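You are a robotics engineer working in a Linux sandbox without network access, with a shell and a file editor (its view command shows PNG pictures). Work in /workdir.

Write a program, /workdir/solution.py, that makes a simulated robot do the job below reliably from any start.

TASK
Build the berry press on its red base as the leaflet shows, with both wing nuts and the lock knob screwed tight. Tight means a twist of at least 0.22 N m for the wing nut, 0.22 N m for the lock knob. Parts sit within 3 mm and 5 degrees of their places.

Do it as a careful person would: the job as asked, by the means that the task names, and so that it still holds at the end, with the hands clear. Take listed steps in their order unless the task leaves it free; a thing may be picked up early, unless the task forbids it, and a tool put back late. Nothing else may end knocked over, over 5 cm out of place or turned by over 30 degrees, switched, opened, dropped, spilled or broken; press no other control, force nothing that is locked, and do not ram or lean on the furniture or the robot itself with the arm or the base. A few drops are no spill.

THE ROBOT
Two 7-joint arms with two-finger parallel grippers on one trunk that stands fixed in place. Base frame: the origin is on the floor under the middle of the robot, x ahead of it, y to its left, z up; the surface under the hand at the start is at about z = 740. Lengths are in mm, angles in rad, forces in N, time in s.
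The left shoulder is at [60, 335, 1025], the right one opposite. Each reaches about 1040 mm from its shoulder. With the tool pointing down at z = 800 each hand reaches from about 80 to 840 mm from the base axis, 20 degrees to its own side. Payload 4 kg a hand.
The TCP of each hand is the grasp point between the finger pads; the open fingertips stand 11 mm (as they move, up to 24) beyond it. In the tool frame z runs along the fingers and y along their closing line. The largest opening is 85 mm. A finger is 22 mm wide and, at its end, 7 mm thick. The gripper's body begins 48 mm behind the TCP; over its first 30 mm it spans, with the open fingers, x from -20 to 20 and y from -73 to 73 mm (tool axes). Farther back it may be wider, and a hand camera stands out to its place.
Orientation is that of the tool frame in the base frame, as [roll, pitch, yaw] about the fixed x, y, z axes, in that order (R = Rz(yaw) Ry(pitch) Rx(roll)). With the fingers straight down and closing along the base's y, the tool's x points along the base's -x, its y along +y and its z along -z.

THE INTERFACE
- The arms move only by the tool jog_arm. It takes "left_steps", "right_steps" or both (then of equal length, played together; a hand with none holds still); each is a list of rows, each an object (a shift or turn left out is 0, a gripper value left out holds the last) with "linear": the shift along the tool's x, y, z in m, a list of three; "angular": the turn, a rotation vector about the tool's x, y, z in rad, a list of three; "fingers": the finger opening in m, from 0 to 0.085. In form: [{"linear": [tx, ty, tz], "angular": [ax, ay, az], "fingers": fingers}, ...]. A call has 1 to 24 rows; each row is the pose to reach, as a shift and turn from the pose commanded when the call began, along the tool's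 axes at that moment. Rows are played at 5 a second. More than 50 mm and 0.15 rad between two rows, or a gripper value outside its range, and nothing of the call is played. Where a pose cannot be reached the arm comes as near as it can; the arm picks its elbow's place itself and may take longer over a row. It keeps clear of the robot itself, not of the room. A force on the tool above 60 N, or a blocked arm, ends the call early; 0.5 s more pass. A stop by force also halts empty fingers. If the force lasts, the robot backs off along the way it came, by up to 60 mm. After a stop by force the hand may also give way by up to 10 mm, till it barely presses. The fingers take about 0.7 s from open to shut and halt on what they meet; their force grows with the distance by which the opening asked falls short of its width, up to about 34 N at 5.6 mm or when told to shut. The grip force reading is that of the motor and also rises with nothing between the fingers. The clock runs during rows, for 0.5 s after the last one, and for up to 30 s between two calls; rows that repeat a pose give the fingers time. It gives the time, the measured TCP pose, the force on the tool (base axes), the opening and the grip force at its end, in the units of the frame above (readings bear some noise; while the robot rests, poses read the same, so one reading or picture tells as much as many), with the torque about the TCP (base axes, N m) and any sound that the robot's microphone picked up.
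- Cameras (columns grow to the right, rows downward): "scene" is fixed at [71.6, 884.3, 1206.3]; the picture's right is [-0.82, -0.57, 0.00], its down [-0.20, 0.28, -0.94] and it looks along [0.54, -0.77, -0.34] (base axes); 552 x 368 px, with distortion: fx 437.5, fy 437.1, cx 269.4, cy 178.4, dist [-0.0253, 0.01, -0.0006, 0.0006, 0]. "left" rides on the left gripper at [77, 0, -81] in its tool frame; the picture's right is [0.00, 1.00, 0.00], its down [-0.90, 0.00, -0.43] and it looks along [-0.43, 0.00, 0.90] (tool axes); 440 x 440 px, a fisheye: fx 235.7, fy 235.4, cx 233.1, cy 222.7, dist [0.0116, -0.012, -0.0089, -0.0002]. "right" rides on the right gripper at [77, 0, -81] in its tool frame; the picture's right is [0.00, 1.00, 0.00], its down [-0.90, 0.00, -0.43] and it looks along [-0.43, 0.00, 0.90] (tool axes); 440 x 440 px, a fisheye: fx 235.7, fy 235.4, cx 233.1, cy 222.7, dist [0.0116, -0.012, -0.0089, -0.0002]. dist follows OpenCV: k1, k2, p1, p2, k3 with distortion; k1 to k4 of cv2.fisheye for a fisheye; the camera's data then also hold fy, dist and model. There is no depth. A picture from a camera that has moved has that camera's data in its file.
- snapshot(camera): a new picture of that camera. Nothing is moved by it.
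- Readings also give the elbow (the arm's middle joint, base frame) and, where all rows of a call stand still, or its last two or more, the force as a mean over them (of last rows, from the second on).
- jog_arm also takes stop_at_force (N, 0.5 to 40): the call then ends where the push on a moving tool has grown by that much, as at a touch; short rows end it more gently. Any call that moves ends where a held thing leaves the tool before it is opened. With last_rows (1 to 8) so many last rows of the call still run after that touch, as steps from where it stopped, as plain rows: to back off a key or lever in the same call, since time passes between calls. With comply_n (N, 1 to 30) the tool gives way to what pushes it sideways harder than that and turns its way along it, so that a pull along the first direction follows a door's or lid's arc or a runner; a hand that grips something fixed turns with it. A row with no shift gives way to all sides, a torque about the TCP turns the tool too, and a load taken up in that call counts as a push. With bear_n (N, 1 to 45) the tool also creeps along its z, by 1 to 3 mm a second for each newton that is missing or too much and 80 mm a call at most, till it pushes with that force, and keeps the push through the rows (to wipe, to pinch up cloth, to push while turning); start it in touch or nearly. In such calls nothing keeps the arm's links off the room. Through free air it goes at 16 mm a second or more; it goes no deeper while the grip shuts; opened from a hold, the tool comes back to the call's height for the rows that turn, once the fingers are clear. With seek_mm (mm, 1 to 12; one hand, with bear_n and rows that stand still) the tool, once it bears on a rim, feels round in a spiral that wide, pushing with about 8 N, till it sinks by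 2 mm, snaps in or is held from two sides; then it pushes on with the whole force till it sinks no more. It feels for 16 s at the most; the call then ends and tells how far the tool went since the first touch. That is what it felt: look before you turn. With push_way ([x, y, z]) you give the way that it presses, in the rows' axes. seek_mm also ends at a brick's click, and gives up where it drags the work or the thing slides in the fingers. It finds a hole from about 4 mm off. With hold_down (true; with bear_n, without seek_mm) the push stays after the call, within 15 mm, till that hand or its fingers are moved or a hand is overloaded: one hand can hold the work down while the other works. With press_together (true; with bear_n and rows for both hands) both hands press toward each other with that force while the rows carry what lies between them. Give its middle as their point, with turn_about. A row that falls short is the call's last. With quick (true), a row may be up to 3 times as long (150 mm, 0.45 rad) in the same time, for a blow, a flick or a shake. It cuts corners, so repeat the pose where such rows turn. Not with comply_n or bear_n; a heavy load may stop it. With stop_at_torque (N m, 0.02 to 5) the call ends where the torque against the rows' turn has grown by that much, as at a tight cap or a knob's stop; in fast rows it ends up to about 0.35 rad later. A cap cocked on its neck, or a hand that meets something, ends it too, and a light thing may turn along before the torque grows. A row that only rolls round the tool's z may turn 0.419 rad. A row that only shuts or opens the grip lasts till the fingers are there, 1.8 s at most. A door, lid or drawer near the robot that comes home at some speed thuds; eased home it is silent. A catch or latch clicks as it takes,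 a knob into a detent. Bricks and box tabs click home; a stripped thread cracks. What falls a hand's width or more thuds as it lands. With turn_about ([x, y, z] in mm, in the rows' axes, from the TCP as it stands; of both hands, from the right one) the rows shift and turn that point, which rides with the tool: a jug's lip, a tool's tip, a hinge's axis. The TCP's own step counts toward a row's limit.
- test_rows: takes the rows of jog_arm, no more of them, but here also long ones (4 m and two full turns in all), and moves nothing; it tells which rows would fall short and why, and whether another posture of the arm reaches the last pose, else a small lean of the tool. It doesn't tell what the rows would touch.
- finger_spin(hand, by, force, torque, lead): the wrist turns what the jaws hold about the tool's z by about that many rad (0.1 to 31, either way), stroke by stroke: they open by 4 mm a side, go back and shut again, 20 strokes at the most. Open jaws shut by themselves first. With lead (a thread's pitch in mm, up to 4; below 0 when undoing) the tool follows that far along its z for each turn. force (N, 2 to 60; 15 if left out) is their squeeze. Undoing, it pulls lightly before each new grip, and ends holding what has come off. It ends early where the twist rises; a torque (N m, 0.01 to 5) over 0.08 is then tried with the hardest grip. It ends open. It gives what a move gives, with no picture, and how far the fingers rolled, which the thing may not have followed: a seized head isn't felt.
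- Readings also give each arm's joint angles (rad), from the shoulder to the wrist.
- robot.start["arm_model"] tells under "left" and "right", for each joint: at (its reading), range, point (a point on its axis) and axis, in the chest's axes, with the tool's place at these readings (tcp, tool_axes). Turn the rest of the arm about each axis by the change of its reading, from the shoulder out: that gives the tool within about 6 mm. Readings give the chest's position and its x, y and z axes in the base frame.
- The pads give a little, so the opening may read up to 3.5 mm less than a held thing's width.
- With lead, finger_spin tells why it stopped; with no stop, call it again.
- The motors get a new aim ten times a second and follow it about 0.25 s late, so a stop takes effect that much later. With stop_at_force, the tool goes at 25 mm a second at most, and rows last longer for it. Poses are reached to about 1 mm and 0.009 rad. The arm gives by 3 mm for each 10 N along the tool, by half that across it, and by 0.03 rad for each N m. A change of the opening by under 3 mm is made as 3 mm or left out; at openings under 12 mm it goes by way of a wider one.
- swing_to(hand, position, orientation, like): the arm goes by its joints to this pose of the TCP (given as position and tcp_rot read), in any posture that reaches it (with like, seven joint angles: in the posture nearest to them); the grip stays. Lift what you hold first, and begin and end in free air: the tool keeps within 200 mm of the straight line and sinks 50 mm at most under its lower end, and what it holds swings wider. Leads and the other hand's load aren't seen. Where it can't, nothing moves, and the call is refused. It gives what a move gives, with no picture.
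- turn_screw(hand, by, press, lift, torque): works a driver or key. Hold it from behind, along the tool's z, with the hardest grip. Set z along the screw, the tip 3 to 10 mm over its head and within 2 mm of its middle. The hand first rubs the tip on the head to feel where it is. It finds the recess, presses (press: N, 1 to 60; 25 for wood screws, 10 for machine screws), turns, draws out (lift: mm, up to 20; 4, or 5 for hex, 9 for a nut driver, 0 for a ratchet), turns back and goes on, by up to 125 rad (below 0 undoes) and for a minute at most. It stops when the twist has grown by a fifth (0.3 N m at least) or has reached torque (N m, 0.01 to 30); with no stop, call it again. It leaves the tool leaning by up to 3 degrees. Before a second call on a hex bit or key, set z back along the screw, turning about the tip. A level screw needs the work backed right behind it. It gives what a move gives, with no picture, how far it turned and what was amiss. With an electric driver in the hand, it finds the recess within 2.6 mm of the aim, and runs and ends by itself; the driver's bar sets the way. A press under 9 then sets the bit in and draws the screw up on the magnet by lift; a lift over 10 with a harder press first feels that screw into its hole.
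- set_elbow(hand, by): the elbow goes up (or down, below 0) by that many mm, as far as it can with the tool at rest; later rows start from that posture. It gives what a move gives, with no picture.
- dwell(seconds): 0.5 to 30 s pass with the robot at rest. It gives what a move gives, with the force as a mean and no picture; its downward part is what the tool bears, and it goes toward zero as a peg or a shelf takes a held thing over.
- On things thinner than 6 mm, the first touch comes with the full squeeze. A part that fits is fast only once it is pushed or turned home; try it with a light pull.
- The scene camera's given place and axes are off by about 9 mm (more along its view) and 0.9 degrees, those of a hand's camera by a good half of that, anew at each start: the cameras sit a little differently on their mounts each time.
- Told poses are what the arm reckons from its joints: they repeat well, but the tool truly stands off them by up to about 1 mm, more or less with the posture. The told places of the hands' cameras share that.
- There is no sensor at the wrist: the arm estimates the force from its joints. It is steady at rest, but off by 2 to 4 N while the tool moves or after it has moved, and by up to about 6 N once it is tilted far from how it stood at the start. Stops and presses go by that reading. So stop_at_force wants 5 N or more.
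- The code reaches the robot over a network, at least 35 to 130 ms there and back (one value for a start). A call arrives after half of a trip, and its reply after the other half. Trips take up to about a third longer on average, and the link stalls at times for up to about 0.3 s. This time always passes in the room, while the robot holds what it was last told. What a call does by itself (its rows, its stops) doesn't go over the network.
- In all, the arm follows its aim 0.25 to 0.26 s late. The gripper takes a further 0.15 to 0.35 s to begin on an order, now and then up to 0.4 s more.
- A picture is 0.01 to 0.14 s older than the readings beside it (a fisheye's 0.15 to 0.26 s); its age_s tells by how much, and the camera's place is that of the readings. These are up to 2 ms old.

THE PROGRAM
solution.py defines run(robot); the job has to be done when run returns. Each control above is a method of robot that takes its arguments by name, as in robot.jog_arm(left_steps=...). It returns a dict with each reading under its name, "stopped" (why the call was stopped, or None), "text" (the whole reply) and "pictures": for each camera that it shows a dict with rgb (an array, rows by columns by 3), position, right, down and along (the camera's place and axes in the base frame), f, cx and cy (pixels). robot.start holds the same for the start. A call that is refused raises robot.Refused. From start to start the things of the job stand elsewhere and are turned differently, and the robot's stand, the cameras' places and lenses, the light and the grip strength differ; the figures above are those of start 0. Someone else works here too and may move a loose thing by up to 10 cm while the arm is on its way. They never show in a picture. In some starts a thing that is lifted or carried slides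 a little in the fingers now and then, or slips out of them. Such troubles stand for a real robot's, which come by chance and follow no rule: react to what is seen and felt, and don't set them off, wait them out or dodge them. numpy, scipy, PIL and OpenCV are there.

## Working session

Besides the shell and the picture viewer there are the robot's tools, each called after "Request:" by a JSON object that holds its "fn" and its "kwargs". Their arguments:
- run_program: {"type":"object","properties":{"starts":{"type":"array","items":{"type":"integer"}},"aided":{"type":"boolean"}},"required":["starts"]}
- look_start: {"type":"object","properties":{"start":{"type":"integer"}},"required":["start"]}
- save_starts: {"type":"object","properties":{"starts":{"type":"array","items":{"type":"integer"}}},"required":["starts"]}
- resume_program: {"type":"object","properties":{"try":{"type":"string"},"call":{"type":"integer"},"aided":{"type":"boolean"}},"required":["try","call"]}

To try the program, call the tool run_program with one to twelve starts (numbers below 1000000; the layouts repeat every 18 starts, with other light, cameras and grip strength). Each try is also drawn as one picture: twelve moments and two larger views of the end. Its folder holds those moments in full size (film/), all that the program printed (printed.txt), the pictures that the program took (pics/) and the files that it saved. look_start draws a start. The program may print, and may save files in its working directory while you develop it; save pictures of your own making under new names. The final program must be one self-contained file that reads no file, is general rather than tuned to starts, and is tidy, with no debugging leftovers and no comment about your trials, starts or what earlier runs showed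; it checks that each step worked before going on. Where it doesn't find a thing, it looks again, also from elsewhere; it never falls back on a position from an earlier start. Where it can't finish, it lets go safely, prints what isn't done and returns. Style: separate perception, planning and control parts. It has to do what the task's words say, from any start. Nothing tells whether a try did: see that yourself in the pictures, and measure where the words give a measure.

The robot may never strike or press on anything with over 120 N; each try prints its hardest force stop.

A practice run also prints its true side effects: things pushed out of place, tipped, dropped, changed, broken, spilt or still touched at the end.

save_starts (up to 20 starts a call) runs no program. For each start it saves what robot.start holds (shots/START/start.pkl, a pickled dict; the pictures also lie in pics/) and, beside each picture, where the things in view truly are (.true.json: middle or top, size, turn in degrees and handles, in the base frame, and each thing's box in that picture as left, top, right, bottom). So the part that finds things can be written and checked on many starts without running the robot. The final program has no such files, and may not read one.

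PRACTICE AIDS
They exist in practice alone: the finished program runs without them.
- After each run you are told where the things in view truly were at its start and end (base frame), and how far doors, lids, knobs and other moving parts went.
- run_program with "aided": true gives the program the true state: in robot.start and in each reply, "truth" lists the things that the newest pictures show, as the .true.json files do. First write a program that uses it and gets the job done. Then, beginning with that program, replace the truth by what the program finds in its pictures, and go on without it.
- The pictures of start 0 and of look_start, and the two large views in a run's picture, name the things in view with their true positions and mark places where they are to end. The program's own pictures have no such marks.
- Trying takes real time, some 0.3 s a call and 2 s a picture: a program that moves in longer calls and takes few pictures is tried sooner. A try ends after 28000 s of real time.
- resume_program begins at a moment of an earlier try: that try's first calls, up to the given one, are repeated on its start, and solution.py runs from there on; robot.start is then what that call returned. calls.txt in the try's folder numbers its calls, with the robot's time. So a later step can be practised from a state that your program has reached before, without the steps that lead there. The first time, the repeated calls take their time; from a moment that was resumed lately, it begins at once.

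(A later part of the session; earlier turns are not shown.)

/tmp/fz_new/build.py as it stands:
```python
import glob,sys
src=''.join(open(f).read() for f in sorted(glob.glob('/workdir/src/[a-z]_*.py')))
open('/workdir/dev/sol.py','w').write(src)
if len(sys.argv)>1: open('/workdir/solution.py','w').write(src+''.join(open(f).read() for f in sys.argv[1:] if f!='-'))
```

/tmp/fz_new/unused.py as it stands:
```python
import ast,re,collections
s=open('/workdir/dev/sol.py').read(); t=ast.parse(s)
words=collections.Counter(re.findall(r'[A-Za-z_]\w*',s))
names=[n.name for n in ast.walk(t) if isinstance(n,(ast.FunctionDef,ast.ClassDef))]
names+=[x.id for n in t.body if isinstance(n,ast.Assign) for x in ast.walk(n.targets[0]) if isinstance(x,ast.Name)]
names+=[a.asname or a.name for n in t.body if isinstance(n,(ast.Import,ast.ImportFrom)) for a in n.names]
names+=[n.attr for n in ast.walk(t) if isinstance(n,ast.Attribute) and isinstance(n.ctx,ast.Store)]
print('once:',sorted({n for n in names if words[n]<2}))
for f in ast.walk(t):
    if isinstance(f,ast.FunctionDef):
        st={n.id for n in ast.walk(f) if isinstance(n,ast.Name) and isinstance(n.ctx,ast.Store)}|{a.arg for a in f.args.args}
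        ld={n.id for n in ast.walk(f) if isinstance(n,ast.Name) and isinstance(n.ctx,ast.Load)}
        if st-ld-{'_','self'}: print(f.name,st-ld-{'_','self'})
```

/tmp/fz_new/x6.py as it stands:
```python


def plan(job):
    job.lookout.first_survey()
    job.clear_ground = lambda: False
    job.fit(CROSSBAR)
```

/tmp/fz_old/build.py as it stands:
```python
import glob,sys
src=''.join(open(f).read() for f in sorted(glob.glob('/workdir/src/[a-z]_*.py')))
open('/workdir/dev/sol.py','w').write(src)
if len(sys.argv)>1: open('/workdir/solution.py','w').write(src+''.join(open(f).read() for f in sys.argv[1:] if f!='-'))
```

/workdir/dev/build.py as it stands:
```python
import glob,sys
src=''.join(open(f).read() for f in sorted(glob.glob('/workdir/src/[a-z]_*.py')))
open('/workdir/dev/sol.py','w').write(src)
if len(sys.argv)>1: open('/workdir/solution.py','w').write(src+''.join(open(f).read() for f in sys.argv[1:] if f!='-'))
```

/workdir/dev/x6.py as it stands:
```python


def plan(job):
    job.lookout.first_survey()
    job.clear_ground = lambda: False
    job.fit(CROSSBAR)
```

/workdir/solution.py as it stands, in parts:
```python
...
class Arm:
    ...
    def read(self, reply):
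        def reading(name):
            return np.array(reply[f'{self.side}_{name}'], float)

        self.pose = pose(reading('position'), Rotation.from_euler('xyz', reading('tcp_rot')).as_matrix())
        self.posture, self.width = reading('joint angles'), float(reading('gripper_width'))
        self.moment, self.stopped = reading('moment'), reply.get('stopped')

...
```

```bash
cd /workdir; cat src/f_job.py
```

```text
# ======================================================================================
# Control: taking parts up, putting them in, and screwing them tight
# ======================================================================================

NUT_TWIST, KNOB_TWIST = 0.35, 0.24
LEAST_TURNS, MOST_TURNS = 4.5, 10


class Stuck(Exception):
    """The job cannot go on."""


class Fitter:
    """The hands' skills. Each checks its outcome and raises Mishap where that is not as it should be."""

    def __init__(self, robot):
        self.crew = Crew(robot)
        self.room, self.arms = self.crew.room, self.crew.arms
        self.lookout = Lookout(self.crew)
        self.fitted = self.lookout.fixed
        self.tight, self.turns, self.lost_at = [], collections.Counter(), None

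    def the(self, kind):
        return next((thing for thing in self.room.things if thing.kind is kind), None)

    def free_seats(self, kind):
        """The free seats for a kind of part, and a cost that has the far ones filled first."""
        seats = seats_of(kind, self.the(SEATS[kind].on))
        taken = [thing.pose[:3, 3] for thing in self.fitted if thing.kind is kind]
        seats = np.array([seat for seat in seats if all(norm(seat[:2, 3] - at[:2]) > 20 for at in taken)])
        return seats, (norm(seats[:, :2, 3]).max() - norm(seats[:, :2, 3])) / 200

    def lose(self, thing):
        self.room.things = self.room.without(thing)
        self.lost_at = thing.middle

    def confirm(self, arm, thing):
        """Fit a thing anew from where the hand is; tells how it has to be moved to match."""
        fresh = refit(thing, [arm.look()], self.room.without(thing))
        if fresh.score < 0.28:
            self.lose(thing)
            self.lookout.doubted.append(thing)
            raise Mishap(f'the {thing.kind.name} is not where it was')
        change = fresh.pose @ inverse(thing.pose)
        thing.pose, thing.views = fresh.pose, fresh.views
        return change

    def approach(self, way, closed):
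        """Bring the fingers round or behind a thing, as it is seen from close by."""
        arm, thing = way.arm, way.thing
        end = way.moves[-1] @ way.tool
        self.crew.travel(arm, backed(way.tool, STAND_OFF), way.posture, [way.tool, end, shifted(end, LIFT * Z)], way.opening)
        self.room.failures.append(way.tool)
        change = self.confirm(arm, thing)
        self.room.failures.pop()
        tool = shifted(way.tool, carry(change, thing.middle) - thing.middle) if thing.kind.round or not closed else change @ way.tool
        if self.room.hand_gap(np.array([tool, tool]), [way.width, way.opening], [thing]).min() < -0.5:
            raise Mishap(f'the {thing.kind.name} needs another grasp')
        arm.go(backed(tool, 45))
        arm.go(backed(tool, 6), stop_at_force=12) and arm.go(tool, 3, stop_at_force=12)
        self.lose(thing)
        if norm((arm.pose - tool)[:3, 3]) > 3:
            self.room.failures.append(way.tool)
            raise Mishap(f'something is in the way at the {thing.kind.name}')
        return tool

    def shove(self, way):
        """Push a thing along the table, and find it again."""
        arm, slide = way.arm, way.moves[-1][:3, 3]
        self.approach(way, False)
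        self.room.shoved_from.append(way.thing.middle)
        arm.go(shifted(arm.pose, slide), 10, stop_at_force=14)
        arm.go(shifted(arm.pose, 6 * Z - 6 * unit(slide)), 8)
        self.room.failures.append(way.tool)
        self.lost_at = carry(way.end, way.thing.kind.middle)
        self.recover()

    def fetch(self, pick):
        """Take a thing up and see how it lies in the hand."""
        arm, thing = pick.arm, pick.thing
        level = laid_level(thing)[1] < 0.5
        tool, sink = self.approach(pick, True), Z * 0
        if thing.kind is NUT and abs(thing.pose[2, 0]) > 0.2:  # one of its wings lies on the table
            sink = Z * (TABLE_Z - 0.7 - carry(tool, lattice([-11, 11], [0], [fingertip(pick.width)]))[:, 2].min())
            arm.go(shifted(tool, sink))
        arm.grip(0)
        if abs(arm.width - pick.width) > 3.5:
            self.room.failures.append(pick.tool)
            arm.grip(pick.opening)
            raise Mishap(f'the grasp of the {thing.kind.name} failed')
        arm.load = Load(thing.kind, inverse(shifted(pick.tool, sink)) @ pick.body, pick.width, pick.opening, pick.tool)
        free = pick.moves[-1] @ arm.pose
        path = stepped([arm.pose, *pick.moves @ arm.pose, shifted(free, 12 * Z)], 5, TURN / 2)
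        if not (arm.play(path, stop_at_force=25) and arm.go(shifted(free, LIFT * Z), 25)):
            arm.rest(1)
            if arm.holds:
                self.room.failures.append(pick.tool)
                arm.grip(pick.opening)
                arm.load = None
            raise Mishap(f'the {thing.kind.name} did not come up')
        self.check_load(arm, arm.look(), 1.2 if level else 2.5)
        self.lost_at = None

    def check_load(self, arm, view, doubt=0.4):
        """Measure how the held thing lies in the hand; tells whether that showed."""
        load = arm.load
        if not arm.holds:
            raise Mishap(f'the {load.kind.name} has slipped out')
        pinch = carry(arm.pose, pivot(load.kind, inverse(load.held), load.width))
        thing = fit_in_hand(load.kind, arm.carried.pose, arm.pose, pinch, view, self.room.things, doubt)
        if thing.support > 0.3:
            load.held = inverse(arm.pose) @ thing.pose
        return thing.support > 0.3

    def release(self, arm):
        """Let go, and draw the hand back; gives the thing as it was left."""
        thing, opening = arm.carried, arm.load.opening
        arm.load = None
        arm.grip(opening)
        self.room.things.append(thing)
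        arm.go(backed(arm.pose, 24), 8, stop_at_force=15)
        arm.go(backed(arm.pose, STAND_OFF - 24))
        return thing

    def set_down(self, arm):
        """Put the held thing on a free spot of the table. The grasp has not got it to a seat, so another is preferred next."""
        load = arm.load
        places, costs, rise = self.room.spots(load.kind, self.the(BASE).middle, (0, 2, 5, 15))
        ways = self.room.ways(load.kind, places, costs, load.grasp, rise, [arm])
        if not ways:
            raise Mishap(f'there is no place for the {load.kind.name}')
        way = ways[0]
        self.crew.travel(arm, shifted(way.tool, 25 * Z), way.posture, [way.tool, backed(way.tool, STAND_OFF)])
        self.check_load(arm, arm.look())
        tool = way.body @ inverse(load.held)
        arm.go(shifted(tool, 8 * Z), 15, stop_at_force=9) and arm.go(shifted(tool, -0.3 * Z), 1.5, stop_at_force=6)
        thing = self.release(arm)
        thing.pose = laid_level(Thing(thing.kind, way.body))[0]
        self.room.failures.append(load.taken_at)
        self.confirm(arm, thing)
        return thing

    def measure_press(self, arm, views, kind):
        """Fit anew the part of the press that this kind of part goes on; gives its pose as this arm now has it."""
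        carrier = self.the(SEATS[kind].on)
        others = self.room.without(carrier, kind is NUT and self.the(CROSSBAR)) + ([arm.carried] if arm.load else [])
        fresh = fit_standing(FRAME if kind is NUT else carrier.kind, carrier.pose, views, others)
        if fresh.support < 0.35 and not self.fitted:
            self.set_down(arm)
            self.lose(carrier)
            raise Mishap('the base is not where it was')
        if fresh.support < 0.3:
            return carrier.pose
        level = aimed(np.r_[fresh.pose[:2, 3], carrier.pose[2, 3]], Z, fresh.pose[:3, 0])
        change = level @ inverse(carrier.pose)
        for thing in [self.the(BASE), *self.fitted]:
            thing.pose = change @ thing.pose
        return fresh.pose

    def deliver(self, arm):
        """Bring the held part to a seat and put it in; tells whether there was a way to."""
        load, kind = arm.load, arm.load.kind
        seat, carrier = SEATS[kind], self.the(SEATS[kind].on)
        places, costs, rise = seat.places(*self.free_seats(kind))
        ways = self.room.ways(kind, places, costs, load.grasp, rise, [arm])
        if not ways or ways.cost[0] > 1.5 * HOPELESS:
            return False
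        way = ways[0]
        release = (carry(way.body, kind.middle) - carry(carrier.pose, kind.middle))[2] - seat.height
        home = inverse(carrier.pose) @ shifted(way.body, -Z * release)
        hover = shifted(way.tool, Z * (seat.clear - release))
        self.crew.travel(arm, hover, way.posture, [way.tool, backed(way.tool, STAND_OFF)])
        if seat.clear > seat.entry + HOVER:
            self.check_load(arm, arm.look())
            arm.go(shifted(carrier.pose @ home, Z * (seat.entry + HOVER)) @ inverse(load.held), stop_at_force=9)
        if not any(self.insert(arm, home, release, radius) for radius in (4, 6, 8)):
            self.room.failures.append(way.tool)
            raise Mishap(f'the {kind.name} does not go in')
        thing = self.release(arm)
        thing.pose = carrier.pose @ home
        self.check_seated(arm, thing)
        self.fitted.append(thing)
        return True

    def insert(self, arm, home, release, radius):
        """One try at lowering the load into its seat, feeling round so far; it is lifted out again if that fails.
        Tells whether the hand is done with it: it is down, or it has slipped out and may have dropped in."""
        load, seat = arm.load, SEATS[arm.load.kind]
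        view = arm.look()
        if not arm.holds:
            return True
        self.check_load(arm, view)
        goal = self.measure_press(arm, [view], load.kind) @ home

        def tool_at(height):
            return shifted(goal, Z * height) @ inverse(load.held)

        def height():
            return (arm.carried.pose - goal)[2, 3]

        arm.go(tool_at(seat.entry + 7), 8)
        if arm.go(tool_at(max(seat.entry - 6, release)), 2, stop_at_force=10) and height() > release + 1:
            arm.go(tool_at(release), 4, stop_at_force=10)
        if height() > release + 1.5 and arm.holds:
            arm.seek(radius)
        view = arm.look()
        if not arm.holds:
            return True
        shown = self.check_load(arm, view)
        foot = carry(arm.carried.pose, load.kind.corners)
        foot = foot[foot[:, 2] < foot[:, 2].min() + 3.5].mean(0)
        if shown and height() < release + 2 and (load.kind is not STAVE or norm((foot - goal[:3, 3])[:2]) < 6):
            return True
        arm.go(shifted(arm.pose, Z * (seat.entry + HOVER - height())), 10)
        return False

    def check_seated(self, arm, thing):
        """See that a part sits where it should, from more sides if the first look leaves a doubt."""
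        views, others = [arm.look()], self.room.without(thing)
        for more in (2, 0):
            fresh = fit_on_seat(thing.kind, thing.pose, views, others)
            if fresh.support > 0.42 and (fresh.shown > 0.5 or not more) and misfit(thing.kind, fresh.pose, thing.pose) < 1:
                return fresh
            views += self.lookout.around(thing.middle, 230, more, [thing])
        if fresh.support > 0.42:
            thing.pose, thing.views = fresh.pose, views
        else:
            self.lose(thing)
        raise Mishap(f'the {thing.kind.name} is not seated')

    def find_on_thread(self, arm, thing, seat, doubt):
        """See how far a nut or knob is down from its seat on the press. In doubt, it is lost if it does not show there."""
        views, others = [arm.look()], self.room.without(thing)
        for more in (2 * doubt, 0):
            top = self.measure_press(arm, views, thing.kind) @ seat
            fresh = fit_on_thread(thing.kind, top, TWISTS[thing.kind].sink, views, others)
            if fresh.score > 0.45 and norm((fresh.pose - top)[:2, 3]) < 6:
                thing.pose = aimed(np.r_[top[:2, 3], fresh.pose[2, 3]], Z, fresh.pose[:3, 0])
                return (top - thing.pose)[2, 3]
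            views += self.lookout.around(thing.middle, 200, more, [thing])
        if doubt:
            self.fitted.remove(thing)
            self.lose(thing)
            raise Mishap(f'the {thing.kind.name} is not on its stud')
        return 0

    def screw(self, thing):
        """Screw a nut or knob down its stud till it is tight, and see that it is down."""
        kind, twist, seat = thing.kind, TWISTS[thing.kind], SEATS[thing.kind]
        carrier = self.the(seat.on)
        top = inverse(carrier.pose) @ min(seats_of(kind, carrier), key=lambda T: norm((T - thing.pose)[:3, 3]))
        centre = top[:3, 3] + Z * (twist.centre - twist.sink)
        way = self.room.best_twist(thing, carry(carrier.pose, centre), twist)
        if way is None:
            self.room.failures.clear()
            raise Mishap(f'the {kind.name} is out of reach')
        arm, place = way.arm, inverse(carrier.pose) @ way.tool
        onward = twist.rehearsal(way.tool, carry(carrier.pose, centre))[:-1]
        self.crew.travel(arm, backed(way.tool, 45), way.posture, onward, twist.opening)
        views = [arm.look()]
        there = self.measure_press(arm, views, kind)
        if twist.fork:
            wings = fit_on_thread(kind, there @ top, twist.sink, views, self.room.without(thing)).pose[:3, 0]
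            strokes = self.fork_strokes(arm, there @ place, wings, twist)
        else:
            strokes = self.grip_strokes(arm, there @ place, carry(there, centre), twist)
        tight = False
        for turns, tight in strokes:
            self.turns[thing] += turns
            if tight:
                break
        arm.go(backed(arm.pose, 45 + (arm.pose - there @ place)[:3, 3] @ arm.pose[:3, 2]), 15)
        doubt = not tight or self.turns[thing] < LEAST_TURNS
        down = self.find_on_thread(arm, thing, top, doubt)
        if not tight or doubt and down < twist.sink / 2:
            self.room.failures.append(way.tool)
            raise Mishap(f'the {kind.name} is not screwed home')
        self.tight.append(thing)

    def fork_strokes(self, arm, tool, wings, twist):
        """Run a wing nut down with the open fingers as a fork; yields each stroke's turns, and whether the nut is tight."""
        window, play = twist.window, 0.72

        def angle():
            return turn_between(tool, arm.pose) @ tool[:3, 2]

        wings = np.arctan2(wings @ tool[:3, 1], wings @ tool[:3, 0])
        for _ in range(2 * MOST_TURNS):
            start = (wings + window + 0.05) % np.pi - window - 0.05
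            down = tool @ pose(turn=Z * start)
            arm.roll(start - angle())
            arm.go(backed(down, 36), fingers=twist.opening)
            if not arm.go(down, 10, stop_at_force=12):
                return
            for _ in range(4):
                if angle() > window - 0.04 or arm.roll(window - angle(), 0.17, stop_at_torque=0.36):
                    break
                clear = tool @ pose(turn=Z * (angle() - 0.45))
                arm.go(clear, fingers=twist.opening) or arm.go(clear)
                if self.wrench(arm, twist.opening):
                    yield (angle() - start) / (2 * np.pi), True
                arm.go(tool @ pose(turn=Z * angle()), fingers=twist.opening)
            wings = angle() - play
            arm.go(tool @ pose(turn=Z * (angle() - 0.3)))
            arm.go(backed(arm.pose, 36))
            yield max(wings - start, 0) / (2 * np.pi), False

    @staticmethod
    def wrench(arm, opening):
        """Turn against a wing nut's wings in small steps; tells whether it is tight. Its twist is the torque that goes
        when the fingers open. An upright hand pinches the hub for this; a leaning one would slip off it."""
        arm.grip(0 if arm.pose[2, 2] < -0.975 else opening)
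        moments, width = [arm.moment[2]], arm.width
        for _ in range(12):
            arm.jog([pose(turn=Z * 0.07)] * 2)
            moments.append(arm.moment[2])
            if moments[-1] - np.median(moments[:3]) > 1.7 * NUT_TWIST or abs(arm.width - width) > 3:
                break
        arm.grip(opening + 9)
        return max(moments[-2:]) - arm.moment[2] > NUT_TWIST

    @staticmethod
    def grip_strokes(arm, tool, centre, twist):
        """Turn the knob down till the pads slip on it; yields each stroke's turns, and whether the knob is tight.
        Its twist is the torque that goes when the fingers open."""
        stroke = [twist.turned(tool, centre, angle) for angle in np.linspace(-twist.window, twist.window, 16)]
        felt, at = [], arm.go(tool, 10, stop_at_force=12) and arm.play(stroke[7::-1])
        for _ in np.arange(0, MOST_TURNS, twist.window / np.pi) if at else ():
            arm.grip(0)
            gripped = abs(arm.width - grasps_of(KNOB).widths[0]) < 3.5 and arm.jog(inverse(stroke[0]) @ stroke[1:], stop_at_torque=1.2)
            loaded = arm.moment[2]
            arm.grip(twist.opening)
            felt = felt[-2:] + [loaded - arm.moment[2]]
            yield gripped * twist.window / np.pi, len(felt) == 3 and min(felt) > 0.6 * KNOB_TWIST and np.mean(felt) > KNOB_TWIST
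            if not (gripped and arm.jog(inverse(stroke[-1]) @ stroke[-2::-1])):
                return
            if norm((arm.pose - stroke[0])[:3, 3]) > 1.5:
                arm.go(stroke[0])

    def recover(self):
        """Bring the hands into free air after a mishap, and look for what was lost."""
        for arm in self.arms:
            if arm.load:
                arm.rest(1)
            if arm.load and not arm.holds:
                self.lost_at, arm.load = arm.carried.middle, None
            if not arm.parked and not arm.load and self.lost_at is not None and arm.pose[2, 3] < TABLE_Z + 150:
                arm.go(backed(arm.pose, 20), 8, stop_at_force=20) and arm.go(backed(arm.pose, 45))
        if self.lost_at is not None and not any(arm.load for arm in self.arms):
            spot, self.lost_at = self.lost_at, None
            self.lookout.search_near(spot)


# ======================================================================================
# The job
# ======================================================================================

MOVES_PER_PART, SEARCH_ROUNDS = 24, 6


class Job(Fitter):
    """Builds the press part by part, in the leaflet's order."""

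    def __init__(self, robot):
        super().__init__(robot)
        self.handy = []

    def wanting(self, kind):
        """How many parts of a kind are not yet in place, or not yet tight."""
        return STOCK[kind] - sum(thing.kind is kind for thing in (self.tight if kind in TWISTS else self.fitted))

    def loose(self, *kinds):
        """The loose parts of some kinds, the most urgent first."""
        return sorted((thing for thing in self.room.without(*self.fitted) if thing.kind in kinds), key=self.urgency, reverse=True)

    def urgency(self, thing):
        """Parts near the base and parts on top of others are best taken first."""
        top = carry(thing.pose, thing.kind.corners)[:, 2].max() - TABLE_Z
        return 4 * ramp(norm((thing.middle - self.the(BASE).pose[:3, 3])[:2]), 230, 140) + ramp(top, 14, 60)

    def choose(self, kind):
        """The best pick of a part of this kind: straight to a seat if that can be done, else to a free spot."""
        targets = [SEATS[kind].places(*self.free_seats(kind))]
        targets += [self.room.spots(kind, self.the(BASE).middle, drops) for drops in ((0,), (0, 5))]
        best = None
        for thing in self.loose(kind):
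            bonus, upright = self.urgency(thing), max((thing.pose @ twin)[2, 2] for twin in kind.twins) > 0.95
            for (places, costs, rise), good_enough in zip(targets, (3, 4.5, 11)):
                pick = (best is None or best.cost + bonus > good_enough) and self.room.best_pick(thing, places, costs, rise)
                if pick:
                    pick.direct = places is targets[0][0]
                    pick.cost += (0 if pick.direct else 1.5 + 4 * upright - min(costs)) - bonus
                    best = pick if best is None or pick.cost < best.cost else best
        return best

    def clear_ground(self):
        """Move a part that the growing press would hem in; tells whether there was one to move."""
        hemmed = []
        for thing in self.loose(*PARTS):
            if thing not in self.handy:
                (hemmed if self.room.hemmed_in(thing, self.the(BASE)) else self.handy).append(thing)
        for thing in hemmed:
            pick = self.room.best_pick(thing, *self.room.spots(thing.kind, self.the(BASE).middle))
            if pick:
                self.fetch(pick)
                self.handy.append(self.set_down(pick.arm))
                return True
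        return self.dislodge(hemmed)

    def dislodge(self, things):
        """Pull one of the things out from under others, or else push one to a better place; tells whether that could be done."""
        pull = next(filter(None, map(self.room.best_pull, things)), None)
        shove = None if pull else next(filter(None, map(self.room.best_shove, things)), None)
        if pull:
            self.fetch(pull)
            self.handy.append(self.set_down(pull.arm))
        elif shove:
            self.shove(shove)
        return bool(pull or shove)

    def search(self, kind):
        if self.lookout.rounds == SEARCH_ROUNDS:
            raise Stuck(f'a {kind.name} is nowhere to be seen')
        self.lookout.search_everywhere(kind)

    def take(self, kind):
        """Take up a part of this kind; where none can be taken, dislodge one, or look for them anew."""
        pick = self.choose(kind)
        if pick and pick.cost < 2 * HOPELESS:
            self.fetch(pick)
            if not pick.direct:
                self.set_down(pick.arm)
        elif not self.dislodge(self.loose(kind)):
            self.room.failures.clear()
            if kind in self.lookout.missing:
                self.search(kind)
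            for thing in self.loose(kind)[:1]:
                self.lookout.search_near(thing.middle)

    def advance(self, kind, clearing):
        """Make one move toward having a part of this kind in place."""
        arm = next((arm for arm in self.arms if arm.load), None)
        slack = [thing for thing in self.fitted if thing.kind in TWISTS and thing not in self.tight]
        if self.the(BASE) is None:
            self.search(BASE)
        elif arm:
            if arm.load.kind is not kind or not self.deliver(arm):
                self.set_down(arm)
        elif slack:
            self.screw(slack[0])
        elif not (clearing and self.clear_ground()):
            self.take(kind)

    def fit(self, kind):
        """Put one more part of a kind in its place."""
        wanting = self.wanting(kind)
        for move in range(MOVES_PER_PART):
            try:
                self.advance(kind, clearing=len(self.fitted) < 2 and move < 8)
            except Mishap:
                self.recover()
            if self.wanting(kind) < wanting:
                return
        raise Stuck(f'a {kind.name} could not be fitted')

    def build(self):
        self.lookout.first_survey()
        for kind in PARTS:
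            while self.wanting(kind):
                self.fit(kind)

    def withdraw(self):
        """Put down what is still held, and bring the hands clear."""
        for arm in self.arms:
            for _ in range(4):
                try:
                    if arm.load:
                        self.set_down(arm)
                    self.crew.park(arm)
                except Mishap:
                    self.recover()


def run(robot):
    cv2.setNumThreads(1)
    job = Job(robot)
    try:
        job.build()
    except (Stuck, Mishap) as reason:
        print(f'Stopped: {reason}. Not done:', ', '.join(f'{job.wanting(kind)} x {kind.name}' for kind in PARTS if job.wanting(kind)))
    job.withdraw()
```

```bash
cd /workdir; python3 dev/build.py dev/wrap.py dev/x6.py; python3 -c "import ast;ast.parse(open('solution.py').read())"; wc -l solution.py; cat dev/lg.sh
```

```text
2782 solution.py
#!/bin/bash
# lg.sh run from to : compact log
awk -v a=${2:-0} -v b=${3:-99999} '{n=substr($1,2)+0; if(n>=a&&n<=b) print}' /workdir/runs/$1/log.txt | sed -E 's/ +/ /g; s/\[ /[/g; s/ \]/]/g; s/^\[([0-9]+) [0-9]+s\]/\1/; s/support/su/; s/shown/sh/; s/est-true/e-t/; s/\.( |\])/\1/g' | cut -c1-170
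```

Request:
{"fn": "run_program", "kwargs": {"starts": [4024,3034,3052,3020,3056,3074]}}

```text
start 4024: the program ran to its end; ended at 132 s after 82 calls; force stops 0; side effects: none; picture: runs/023_start4024/film.png
truly, at the start (base frame, mm): berry press base middle [429.0, -514.0, 849.0], turned -43.0 degrees; oak stave middle [880.0, -241.0, 797.0], turned 127.0 degrees; oak stave middle [774.0, -272.0, 751.0], turned -70.0 degrees; oak stave middle [680.0, -91.0, 746.0], turned -29.0 degrees; oak stave middle [798.0, -506.0, 746.0], turned 103.0 degrees; oak stave middle [604.0, -348.0, 746.0], turned -96.0 degrees; oak stave middle [466.0, -332.0, 746.0], turned -29.0 degrees; oak stave middle [646.0, -563.0, 746.0], turned 93.0 degrees; oak stave middle [907.0, -383.0, 746.0], turned -127.0 degrees; basket hoop middle [577.0, -253.0, 751.0], turned 57.0 degrees; sieve sleeve middle [365.0, -716.0, 802.0], turned -157.0 degrees; wooden plunger middle [383.0, -903.0, 804.0], turned -144.0 degrees; press crossbar middle [125.0, -777.0, 755.0], turned -153.0 degrees; press handle middle [562.0, -673.0, 749.0], turned -171.0 degrees; wing nut middle [465.0, -810.0, 749.0], turned -63.0 degrees; wing nut middle [193.0, -893.0, 749.0], turned 169.0 degrees
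truly, at the end (base frame, mm): berry press base middle [429.0, -514.0, 849.0], turned -43.0 degrees; oak stave middle [880.0, -241.0, 797.0], turned 127.0 degrees; oak stave middle [774.0, -272.0, 751.0], turned -70.0 degrees; oak stave middle [680.0, -91.0, 746.0], turned -29.0 degrees; oak stave middle [798.0, -506.0, 746.0], turned 103.0 degrees; oak stave middle [604.0, -348.0, 746.0], turned -96.0 degrees; oak stave middle [466.0, -332.0, 746.0], turned -29.0 degrees; oak stave middle [646.0, -563.0, 746.0], turned 93.0 degrees; oak stave middle [907.0, -383.0, 746.0], turned -127.0 degrees; basket hoop middle [577.0, -253.0, 751.0], turned 57.0 degrees; sieve sleeve middle [365.0, -716.0, 802.0], turned -157.0 degrees; wooden plunger middle [383.0, -903.0, 804.0], turned -144.0 degrees; press crossbar middle [437.0, -505.0, 963.0], turned -43.0 degrees; press handle middle [562.0, -673.0, 749.0], turned -171.0 degrees; wing nut middle [465.0, -810.0, 749.0], turned -63.0 degrees; wing nut middle [193.0, -893.0, 749.0], turned 169.0 degrees
 | 132s

start 3034: the program ran to its end; ended at 151 s after 82 calls; force stops 0; side effects: none; picture: runs/023_start3034/film.png
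truly, at the start (base frame, mm): berry press base middle [429.0, -514.0, 849.0], turned -43.0 degrees; oak stave middle [880.0, -241.0, 797.0], turned 127.0 degrees; oak stave middle [774.0, -272.0, 751.0], turned -70.0 degrees; oak stave middle [680.0, -91.0, 746.0], turned -29.0 degrees; oak stave middle [798.0, -506.0, 746.0], turned 103.0 degrees; oak stave middle [604.0, -348.0, 746.0], turned -96.0 degrees; oak stave middle [466.0, -332.0, 746.0], turned -29.0 degrees; oak stave middle [646.0, -563.0, 746.0], turned 93.0 degrees; oak stave middle [907.0, -383.0, 746.0], turned -127.0 degrees; basket hoop middle [577.0, -253.0, 751.0], turned 57.0 degrees; sieve sleeve middle [365.0, -716.0, 802.0], turned -157.0 degrees; wooden plunger middle [383.0, -903.0, 804.0], turned -144.0 degrees; press crossbar middle [125.0, -777.0, 755.0], turned -153.0 degrees; press handle middle [562.0, -673.0, 749.0], turned -171.0 degrees; wing nut middle [465.0, -810.0, 749.0], turned -63.0 degrees; wing nut middle [193.0, -893.0, 749.0], turned 169.0 degrees
truly, at the end (base frame, mm): berry press base middle [429.0, -514.0, 849.0], turned -43.0 degrees; oak stave middle [880.0, -241.0, 797.0], turned 127.0 degrees; oak stave middle [774.0, -272.0, 751.0], turned -70.0 degrees; oak stave middle [680.0, -91.0, 746.0], turned -29.0 degrees; oak stave middle [798.0, -506.0, 746.0], turned 103.0 degrees; oak stave middle [604.0, -348.0, 746.0], turned -96.0 degrees; oak stave middle [466.0, -332.0, 746.0], turned -29.0 degrees; oak stave middle [646.0, -563.0, 746.0], turned 93.0 degrees; oak stave middle [907.0, -383.0, 746.0], turned -127.0 degrees; basket hoop middle [577.0, -253.0, 751.0], turned 57.0 degrees; sieve sleeve middle [365.0, -716.0, 802.0], turned -157.0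 degrees; wooden plunger middle [383.0, -903.0, 804.0], turned -144.0 degrees; press crossbar middle [436.0, -506.0, 963.0], turned 137.0 degrees; press handle middle [562.0, -673.0, 749.0], turned -171.0 degrees; wing nut middle [465.0, -810.0, 749.0], turned -63.0 degrees; wing nut middle [193.0, -893.0, 749.0], turned 169.0 degrees
 | 151s

start 3052: the program ran to its end; ended at 132 s after 78 calls; force stops 0; side effects: none; picture: runs/023_start3052/film.png
truly, at the start (base frame, mm): berry press base middle [429.0, -514.0, 849.0], turned -43.0 degrees; oak stave middle [880.0, -241.0, 797.0], turned 127.0 degrees; oak stave middle [774.0, -272.0, 751.0], turned -70.0 degrees; oak stave middle [680.0, -91.0, 746.0], turned -29.0 degrees; oak stave middle [798.0, -506.0, 746.0], turned 103.0 degrees; oak stave middle [604.0, -348.0, 746.0], turned -96.0 degrees; oak stave middle [466.0, -332.0, 746.0], turned -29.0 degrees; oak stave middle [646.0, -563.0, 746.0], turned 93.0 degrees; oak stave middle [907.0, -383.0, 746.0], turned -127.0 degrees; basket hoop middle [577.0, -253.0, 751.0], turned 57.0 degrees; sieve sleeve middle [365.0, -716.0, 802.0], turned -157.0 degrees; wooden plunger middle [383.0, -903.0, 804.0], turned -144.0 degrees; press crossbar middle [125.0, -777.0, 755.0], turned -153.0 degrees; press handle middle [562.0, -673.0, 749.0], turned -171.0 degrees; wing nut middle [465.0, -810.0, 749.0], turned -63.0 degrees; wing nut middle [193.0, -893.0, 749.0], turned 169.0 degrees
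truly, at the end (base frame, mm): berry press base middle [429.0, -514.0, 849.0], turned -43.0 degrees; oak stave middle [880.0, -241.0, 797.0], turned 127.0 degrees; oak stave middle [774.0, -272.0, 751.0], turned -70.0 degrees; oak stave middle [680.0, -91.0, 746.0], turned -29.0 degrees; oak stave middle [798.0, -506.0, 746.0], turned 103.0 degrees; oak stave middle [604.0, -348.0, 746.0], turned -96.0 degrees; oak stave middle [466.0, -332.0, 746.0], turned -29.0 degrees; oak stave middle [646.0, -563.0, 746.0], turned 93.0 degrees; oak stave middle [907.0, -383.0, 746.0], turned -127.0 degrees; basket hoop middle [577.0, -253.0, 751.0], turned 57.0 degrees; sieve sleeve middle [365.0, -716.0, 802.0], turned -157.0 degrees; wooden plunger middle [383.0, -903.0, 804.0], turned -144.0 degrees; press crossbar middle [437.0, -507.0, 963.0], turned 137.0 degrees; press handle middle [562.0, -673.0, 749.0], turned -171.0 degrees; wing nut middle [465.0, -810.0, 749.0], turned -63.0 degrees; wing nut middle [193.0, -893.0, 749.0], turned 169.0 degrees
 | 132s

start 3020: the program ran to its end; ended at 142 s after 80 calls; force stops 0; side effects: none; picture: runs/023_start3020/film.png
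truly, at the start (base frame, mm): berry press base middle [627.0, -90.0, 849.0], turned -89.0 degrees; oak stave middle [464.0, 443.0, 746.0], turned -12.0 degrees; oak stave middle [586.0, 381.0, 746.0], turned -151.0 degrees; oak stave middle [718.0, 322.0, 746.0], turned -165.0 degrees; oak stave middle [473.0, -59.0, 746.0], turned 80.0 degrees; oak stave middle [816.0, 148.0, 746.0], turned 169.0 degrees; oak stave middle [556.0, 83.0, 746.0], turned 90.0 degrees; oak stave middle [840.0, 294.0, 746.0], turned -47.0 degrees; oak stave middle [671.0, 67.0, 746.0], turned 123.0 degrees; basket hoop middle [529.0, 199.0, 751.0], turned 172.0 degrees; sieve sleeve middle [713.0, -286.0, 802.0], turned -17.0 degrees; wooden plunger middle [782.0, -432.0, 804.0], turned 33.0 degrees; press crossbar middle [384.0, -271.0, 755.0], turned 93.0 degrees; press handle middle [663.0, -566.0, 749.0], turned 22.0 degrees; wing nut middle [786.0, -96.0, 749.0], turned -71.0 degrees; wing nut middle [659.0, -397.0, 749.0], turned -175.0 degrees
truly, at the end (base frame, mm): berry press base middle [627.0, -90.0, 849.0], turned -89.0 degrees; oak stave middle [464.0, 443.0, 746.0], turned -12.0 degrees; oak stave middle [586.0, 381.0, 746.0], turned -151.0 degrees; oak stave middle [718.0, 322.0, 746.0], turned -165.0 degrees; oak stave middle [473.0, -59.0, 746.0], turned 80.0 degrees; oak stave middle [816.0, 148.0, 746.0], turned 169.0 degrees; oak stave middle [556.0, 83.0, 746.0], turned 90.0 degrees; oak stave middle [840.0, 294.0, 746.0], turned -47.0 degrees; oak stave middle [671.0, 67.0, 746.0], turned 123.0 degrees; basket hoop middle [529.0, 199.0, 751.0], turned 172.0 degrees; sieve sleeve middle [713.0, -286.0, 802.0], turned -17.0 degrees; wooden plunger middle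 [782.0, -432.0, 804.0], turned 33.0 degrees; press crossbar middle [639.0, -90.0, 963.0], turned -89.0 degrees; press handle middle [663.0, -566.0, 749.0], turned 22.0 degrees; wing nut middle [786.0, -96.0, 749.0], turned -71.0 degrees; wing nut middle [659.0, -397.0, 749.0], turned -175.0 degrees
 | 142s

start 3056: the program ran to its end; ended at 139 s after 80 calls; force stops 0; side effects: none; picture: runs/023_start3056/film.png
truly, at the start (base frame, mm): berry press base middle [627.0, -90.0, 849.0], turned -89.0 degrees; oak stave middle [464.0, 443.0, 746.0], turned -12.0 degrees; oak stave middle [586.0, 381.0, 746.0], turned -151.0 degrees; oak stave middle [718.0, 322.0, 746.0], turned -165.0 degrees; oak stave middle [473.0, -59.0, 746.0], turned 80.0 degrees; oak stave middle [816.0, 148.0, 746.0], turned 169.0 degrees; oak stave middle [556.0, 83.0, 746.0], turned 90.0 degrees; oak stave middle [840.0, 294.0, 746.0], turned -47.0 degrees; oak stave middle [671.0, 67.0, 746.0], turned 123.0 degrees; basket hoop middle [529.0, 199.0, 751.0], turned 172.0 degrees; sieve sleeve middle [713.0, -286.0, 802.0], turned -17.0 degrees; wooden plunger middle [782.0, -432.0, 804.0], turned 33.0 degrees; press crossbar middle [384.0, -271.0, 755.0], turned 93.0 degrees; press handle middle [663.0, -566.0, 749.0], turned 22.0 degrees; wing nut middle [786.0, -96.0, 749.0], turned -71.0 degrees; wing nut middle [659.0, -397.0, 749.0], turned -175.0 degrees
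truly, at the end (base frame, mm): berry press base middle [627.0, -90.0, 849.0], turned -89.0 degrees; oak stave middle [464.0, 443.0, 746.0], turned -12.0 degrees; oak stave middle [586.0, 381.0, 746.0], turned -151.0 degrees; oak stave middle [718.0, 322.0, 746.0], turned -165.0 degrees; oak stave middle [473.0, -59.0, 746.0], turned 80.0 degrees; oak stave middle [816.0, 148.0, 746.0], turned 169.0 degrees; oak stave middle [556.0, 83.0, 746.0], turned 90.0 degrees; oak stave middle [840.0, 294.0, 746.0], turned -47.0 degrees; oak stave middle [671.0, 67.0, 746.0], turned 123.0 degrees; basket hoop middle [529.0, 199.0, 751.0], turned 172.0 degrees; sieve sleeve middle [713.0, -286.0, 802.0], turned -17.0 degrees; wooden plunger middle [782.0, -432.0, 804.0], turned 33.0 degrees; press crossbar middle [639.0, -91.0, 963.0], turned -90.0 degrees; press handle middle [663.0, -566.0, 749.0], turned 22.0 degrees; wing nut middle [786.0, -96.0, 749.0], turned -71.0 degrees; wing nut middle [659.0, -397.0, 749.0], turned -175.0 degrees
 | 139s

start 3074: the program ran to its end; ended at 140 s after 80 calls; force stops 0; side effects: none; picture: runs/023_start3074/film.png
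truly, at the start (base frame, mm): berry press base middle [627.0, -90.0, 849.0], turned -89.0 degrees; oak stave middle [464.0, 443.0, 746.0], turned -12.0 degrees; oak stave middle [586.0, 381.0, 746.0], turned -151.0 degrees; oak stave middle [718.0, 322.0, 746.0], turned -165.0 degrees; oak stave middle [473.0, -59.0, 746.0], turned 80.0 degrees; oak stave middle [816.0, 148.0, 746.0], turned 169.0 degrees; oak stave middle [556.0, 83.0, 746.0], turned 90.0 degrees; oak stave middle [840.0, 294.0, 746.0], turned -47.0 degrees; oak stave middle [671.0, 67.0, 746.0], turned 123.0 degrees; basket hoop middle [529.0, 199.0, 751.0], turned 172.0 degrees; sieve sleeve middle [713.0, -286.0, 802.0], turned -17.0 degrees; wooden plunger middle [782.0, -432.0, 804.0], turned 33.0 degrees; press crossbar middle [384.0, -271.0, 755.0], turned 93.0 degrees; press handle middle [663.0, -566.0, 749.0], turned 22.0 degrees; wing nut middle [786.0, -96.0, 749.0], turned -71.0 degrees; wing nut middle [659.0, -397.0, 749.0], turned -175.0 degrees
truly, at the end (base frame, mm): berry press base middle [627.0, -90.0, 849.0], turned -89.0 degrees; oak stave middle [464.0, 443.0, 746.0], turned -12.0 degrees; oak stave middle [586.0, 381.0, 746.0], turned -151.0 degrees; oak stave middle [718.0, 322.0, 746.0], turned -165.0 degrees; oak stave middle [473.0, -59.0, 746.0], turned 80.0 degrees; oak stave middle [816.0, 148.0, 746.0], turned 169.0 degrees; oak stave middle [556.0, 83.0, 746.0], turned 90.0 degrees; oak stave middle [840.0, 294.0, 746.0], turned -47.0 degrees; oak stave middle [671.0, 67.0, 746.0], turned 123.0 degrees; basket hoop middle [529.0, 199.0, 751.0], turned 172.0 degrees; sieve sleeve middle [713.0, -286.0, 802.0], turned -17.0 degrees; wooden plunger middle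 [782.0, -432.0, 804.0], turned 33.0 degrees; press crossbar middle [638.0, -90.0, 963.0], turned -89.0 degrees; press handle middle [663.0, -566.0, 749.0], turned 22.0 degrees; wing nut middle [786.0, -96.0, 749.0], turned -71.0 degrees; wing nut middle [659.0, -397.0, 749.0], turned -175.0 degrees
 | 140s
```

```bash
cd /workdir; pkill -f "fuzz.py 0:160"; for d in /tmp/fz_new /tmp/fz_old; do echo $d; wc -l $d/out.txt; grep -vc '^ok' $d/out.txt; grep -v '^ok' $d/out.txt | head -10; done; cd dev; python3 build.py; cat all.sh; (time python3 dry.py 6 2>&1 | tail -5) 2>&1 & (python3 dry.py 10 2>&1 | tail -5); wait; python3 unused.py; awk 'length>150' ../src/*.py | wc -l
```

```text
/tmp/fz_new
135 /tmp/fz_new/out.txt
1
STUCK 103 L8 drop wing nut tilt90 at[666. 136.] base66 moves 8 cpu 81 
/tmp/fz_old
136 /tmp/fz_old/out.txt
1
STUCK 103 L8 drop wing nut tilt90 at[666. 136.] base66 moves 8 cpu 80 
#!/bin/bash
# run a per-layout script on all surveys in two processes
export OMP_NUM_THREADS=1 OPENBLAS_NUM_THREADS=1; cd /workdir/dev; python3 build.py
python3 $1 0 1 2 3 5 6 7 8 > /tmp/a 2>&1 & python3 $1 9 10 11 12 14 15 16 17 >/tmp/b 2>&1; wait; cat /tmp/a /tmp/b
6 shots 10 survey 36s total 679s cpu 72 swings 9 short 0 stave:l20/w36/c0.3>20 stave:l3/w36/c1.6>70 stave:l44/w36/c1.6>38 stave:l30/w36/c3.2>60 stave:r38/w36/c3.4>52 stave:l38/w36/c4.1>52T stave:l20/w12/c0.3>20 stave:r43/w36/c5.7>38T stave:l30/w12/c1.3>30 stave:l31/w36/c4.9>60T stave:l30/w12/c1.2>30 hoop:l12/w19/c0.6>12 leeve:r12/w5/c1.3>12 unger:r12/w31/c-0.6>12 ssbar:r3/w10/c-0.0>12 g nut:r0/w44/c3.5>90 TWr21 g nut:r0/w44/c3.8>90 TWr0 andle:r12/w23/c0.4>12  knob:r24/w29/c0.7>24 TWr12

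real	1m17.279s
user	1m12.160s
sys	0m0.627s
10 shots 9 survey 35s total 665s cpu 103 swings 24 short 0 stave:r30/w36/c-0.1>60 stave:r40/w12/c0.5>40 stave:r20/w36/c2.0>70 stave:r52/w36/c3.1>38 stave:r38/w36/c3.5>52 stave:r10/w36/c4.1>80T stave:r0/w12/c-4.2>0 stave:r33/w36/c4.9>60T stave:r0/w12/c-4.2>0 SHOVEtave[ 907. -381.][  0. 108.]t34 stave:r30/w36/c3.5>60T stave:r10/w36/c-3.8>10 hoop:r0/w19/c0.2>0 leeve:r0/w5/c-0.2>0 unger:r0/w31/c-0.8>0 ssbar:r15/w10/c1.9>75 g nut:r0/w44/c3.5>90 TWr0 g nut:r0/w44/c3.6>90 TWr0 andle:r0/w23/c-1.1>0  knob:r12/w29/c0.0>12 TWr0
once: ['__add__', '__bool__', '__getitem__', '__len__']
0
```

```bash
cd /workdir; python3 dev/build.py -; cp solution.py /tmp/solution_v8.py; python3 dev/build.py dev/wrap.py; tail -3 solution.py
```

```text
    except Exception:
        log(traceback.format_exc()); print('CRASH', traceback.format_exc()[-300:])
    log(f'END cpu {time.process_time() - D.t0:.0f}'); summary()
```

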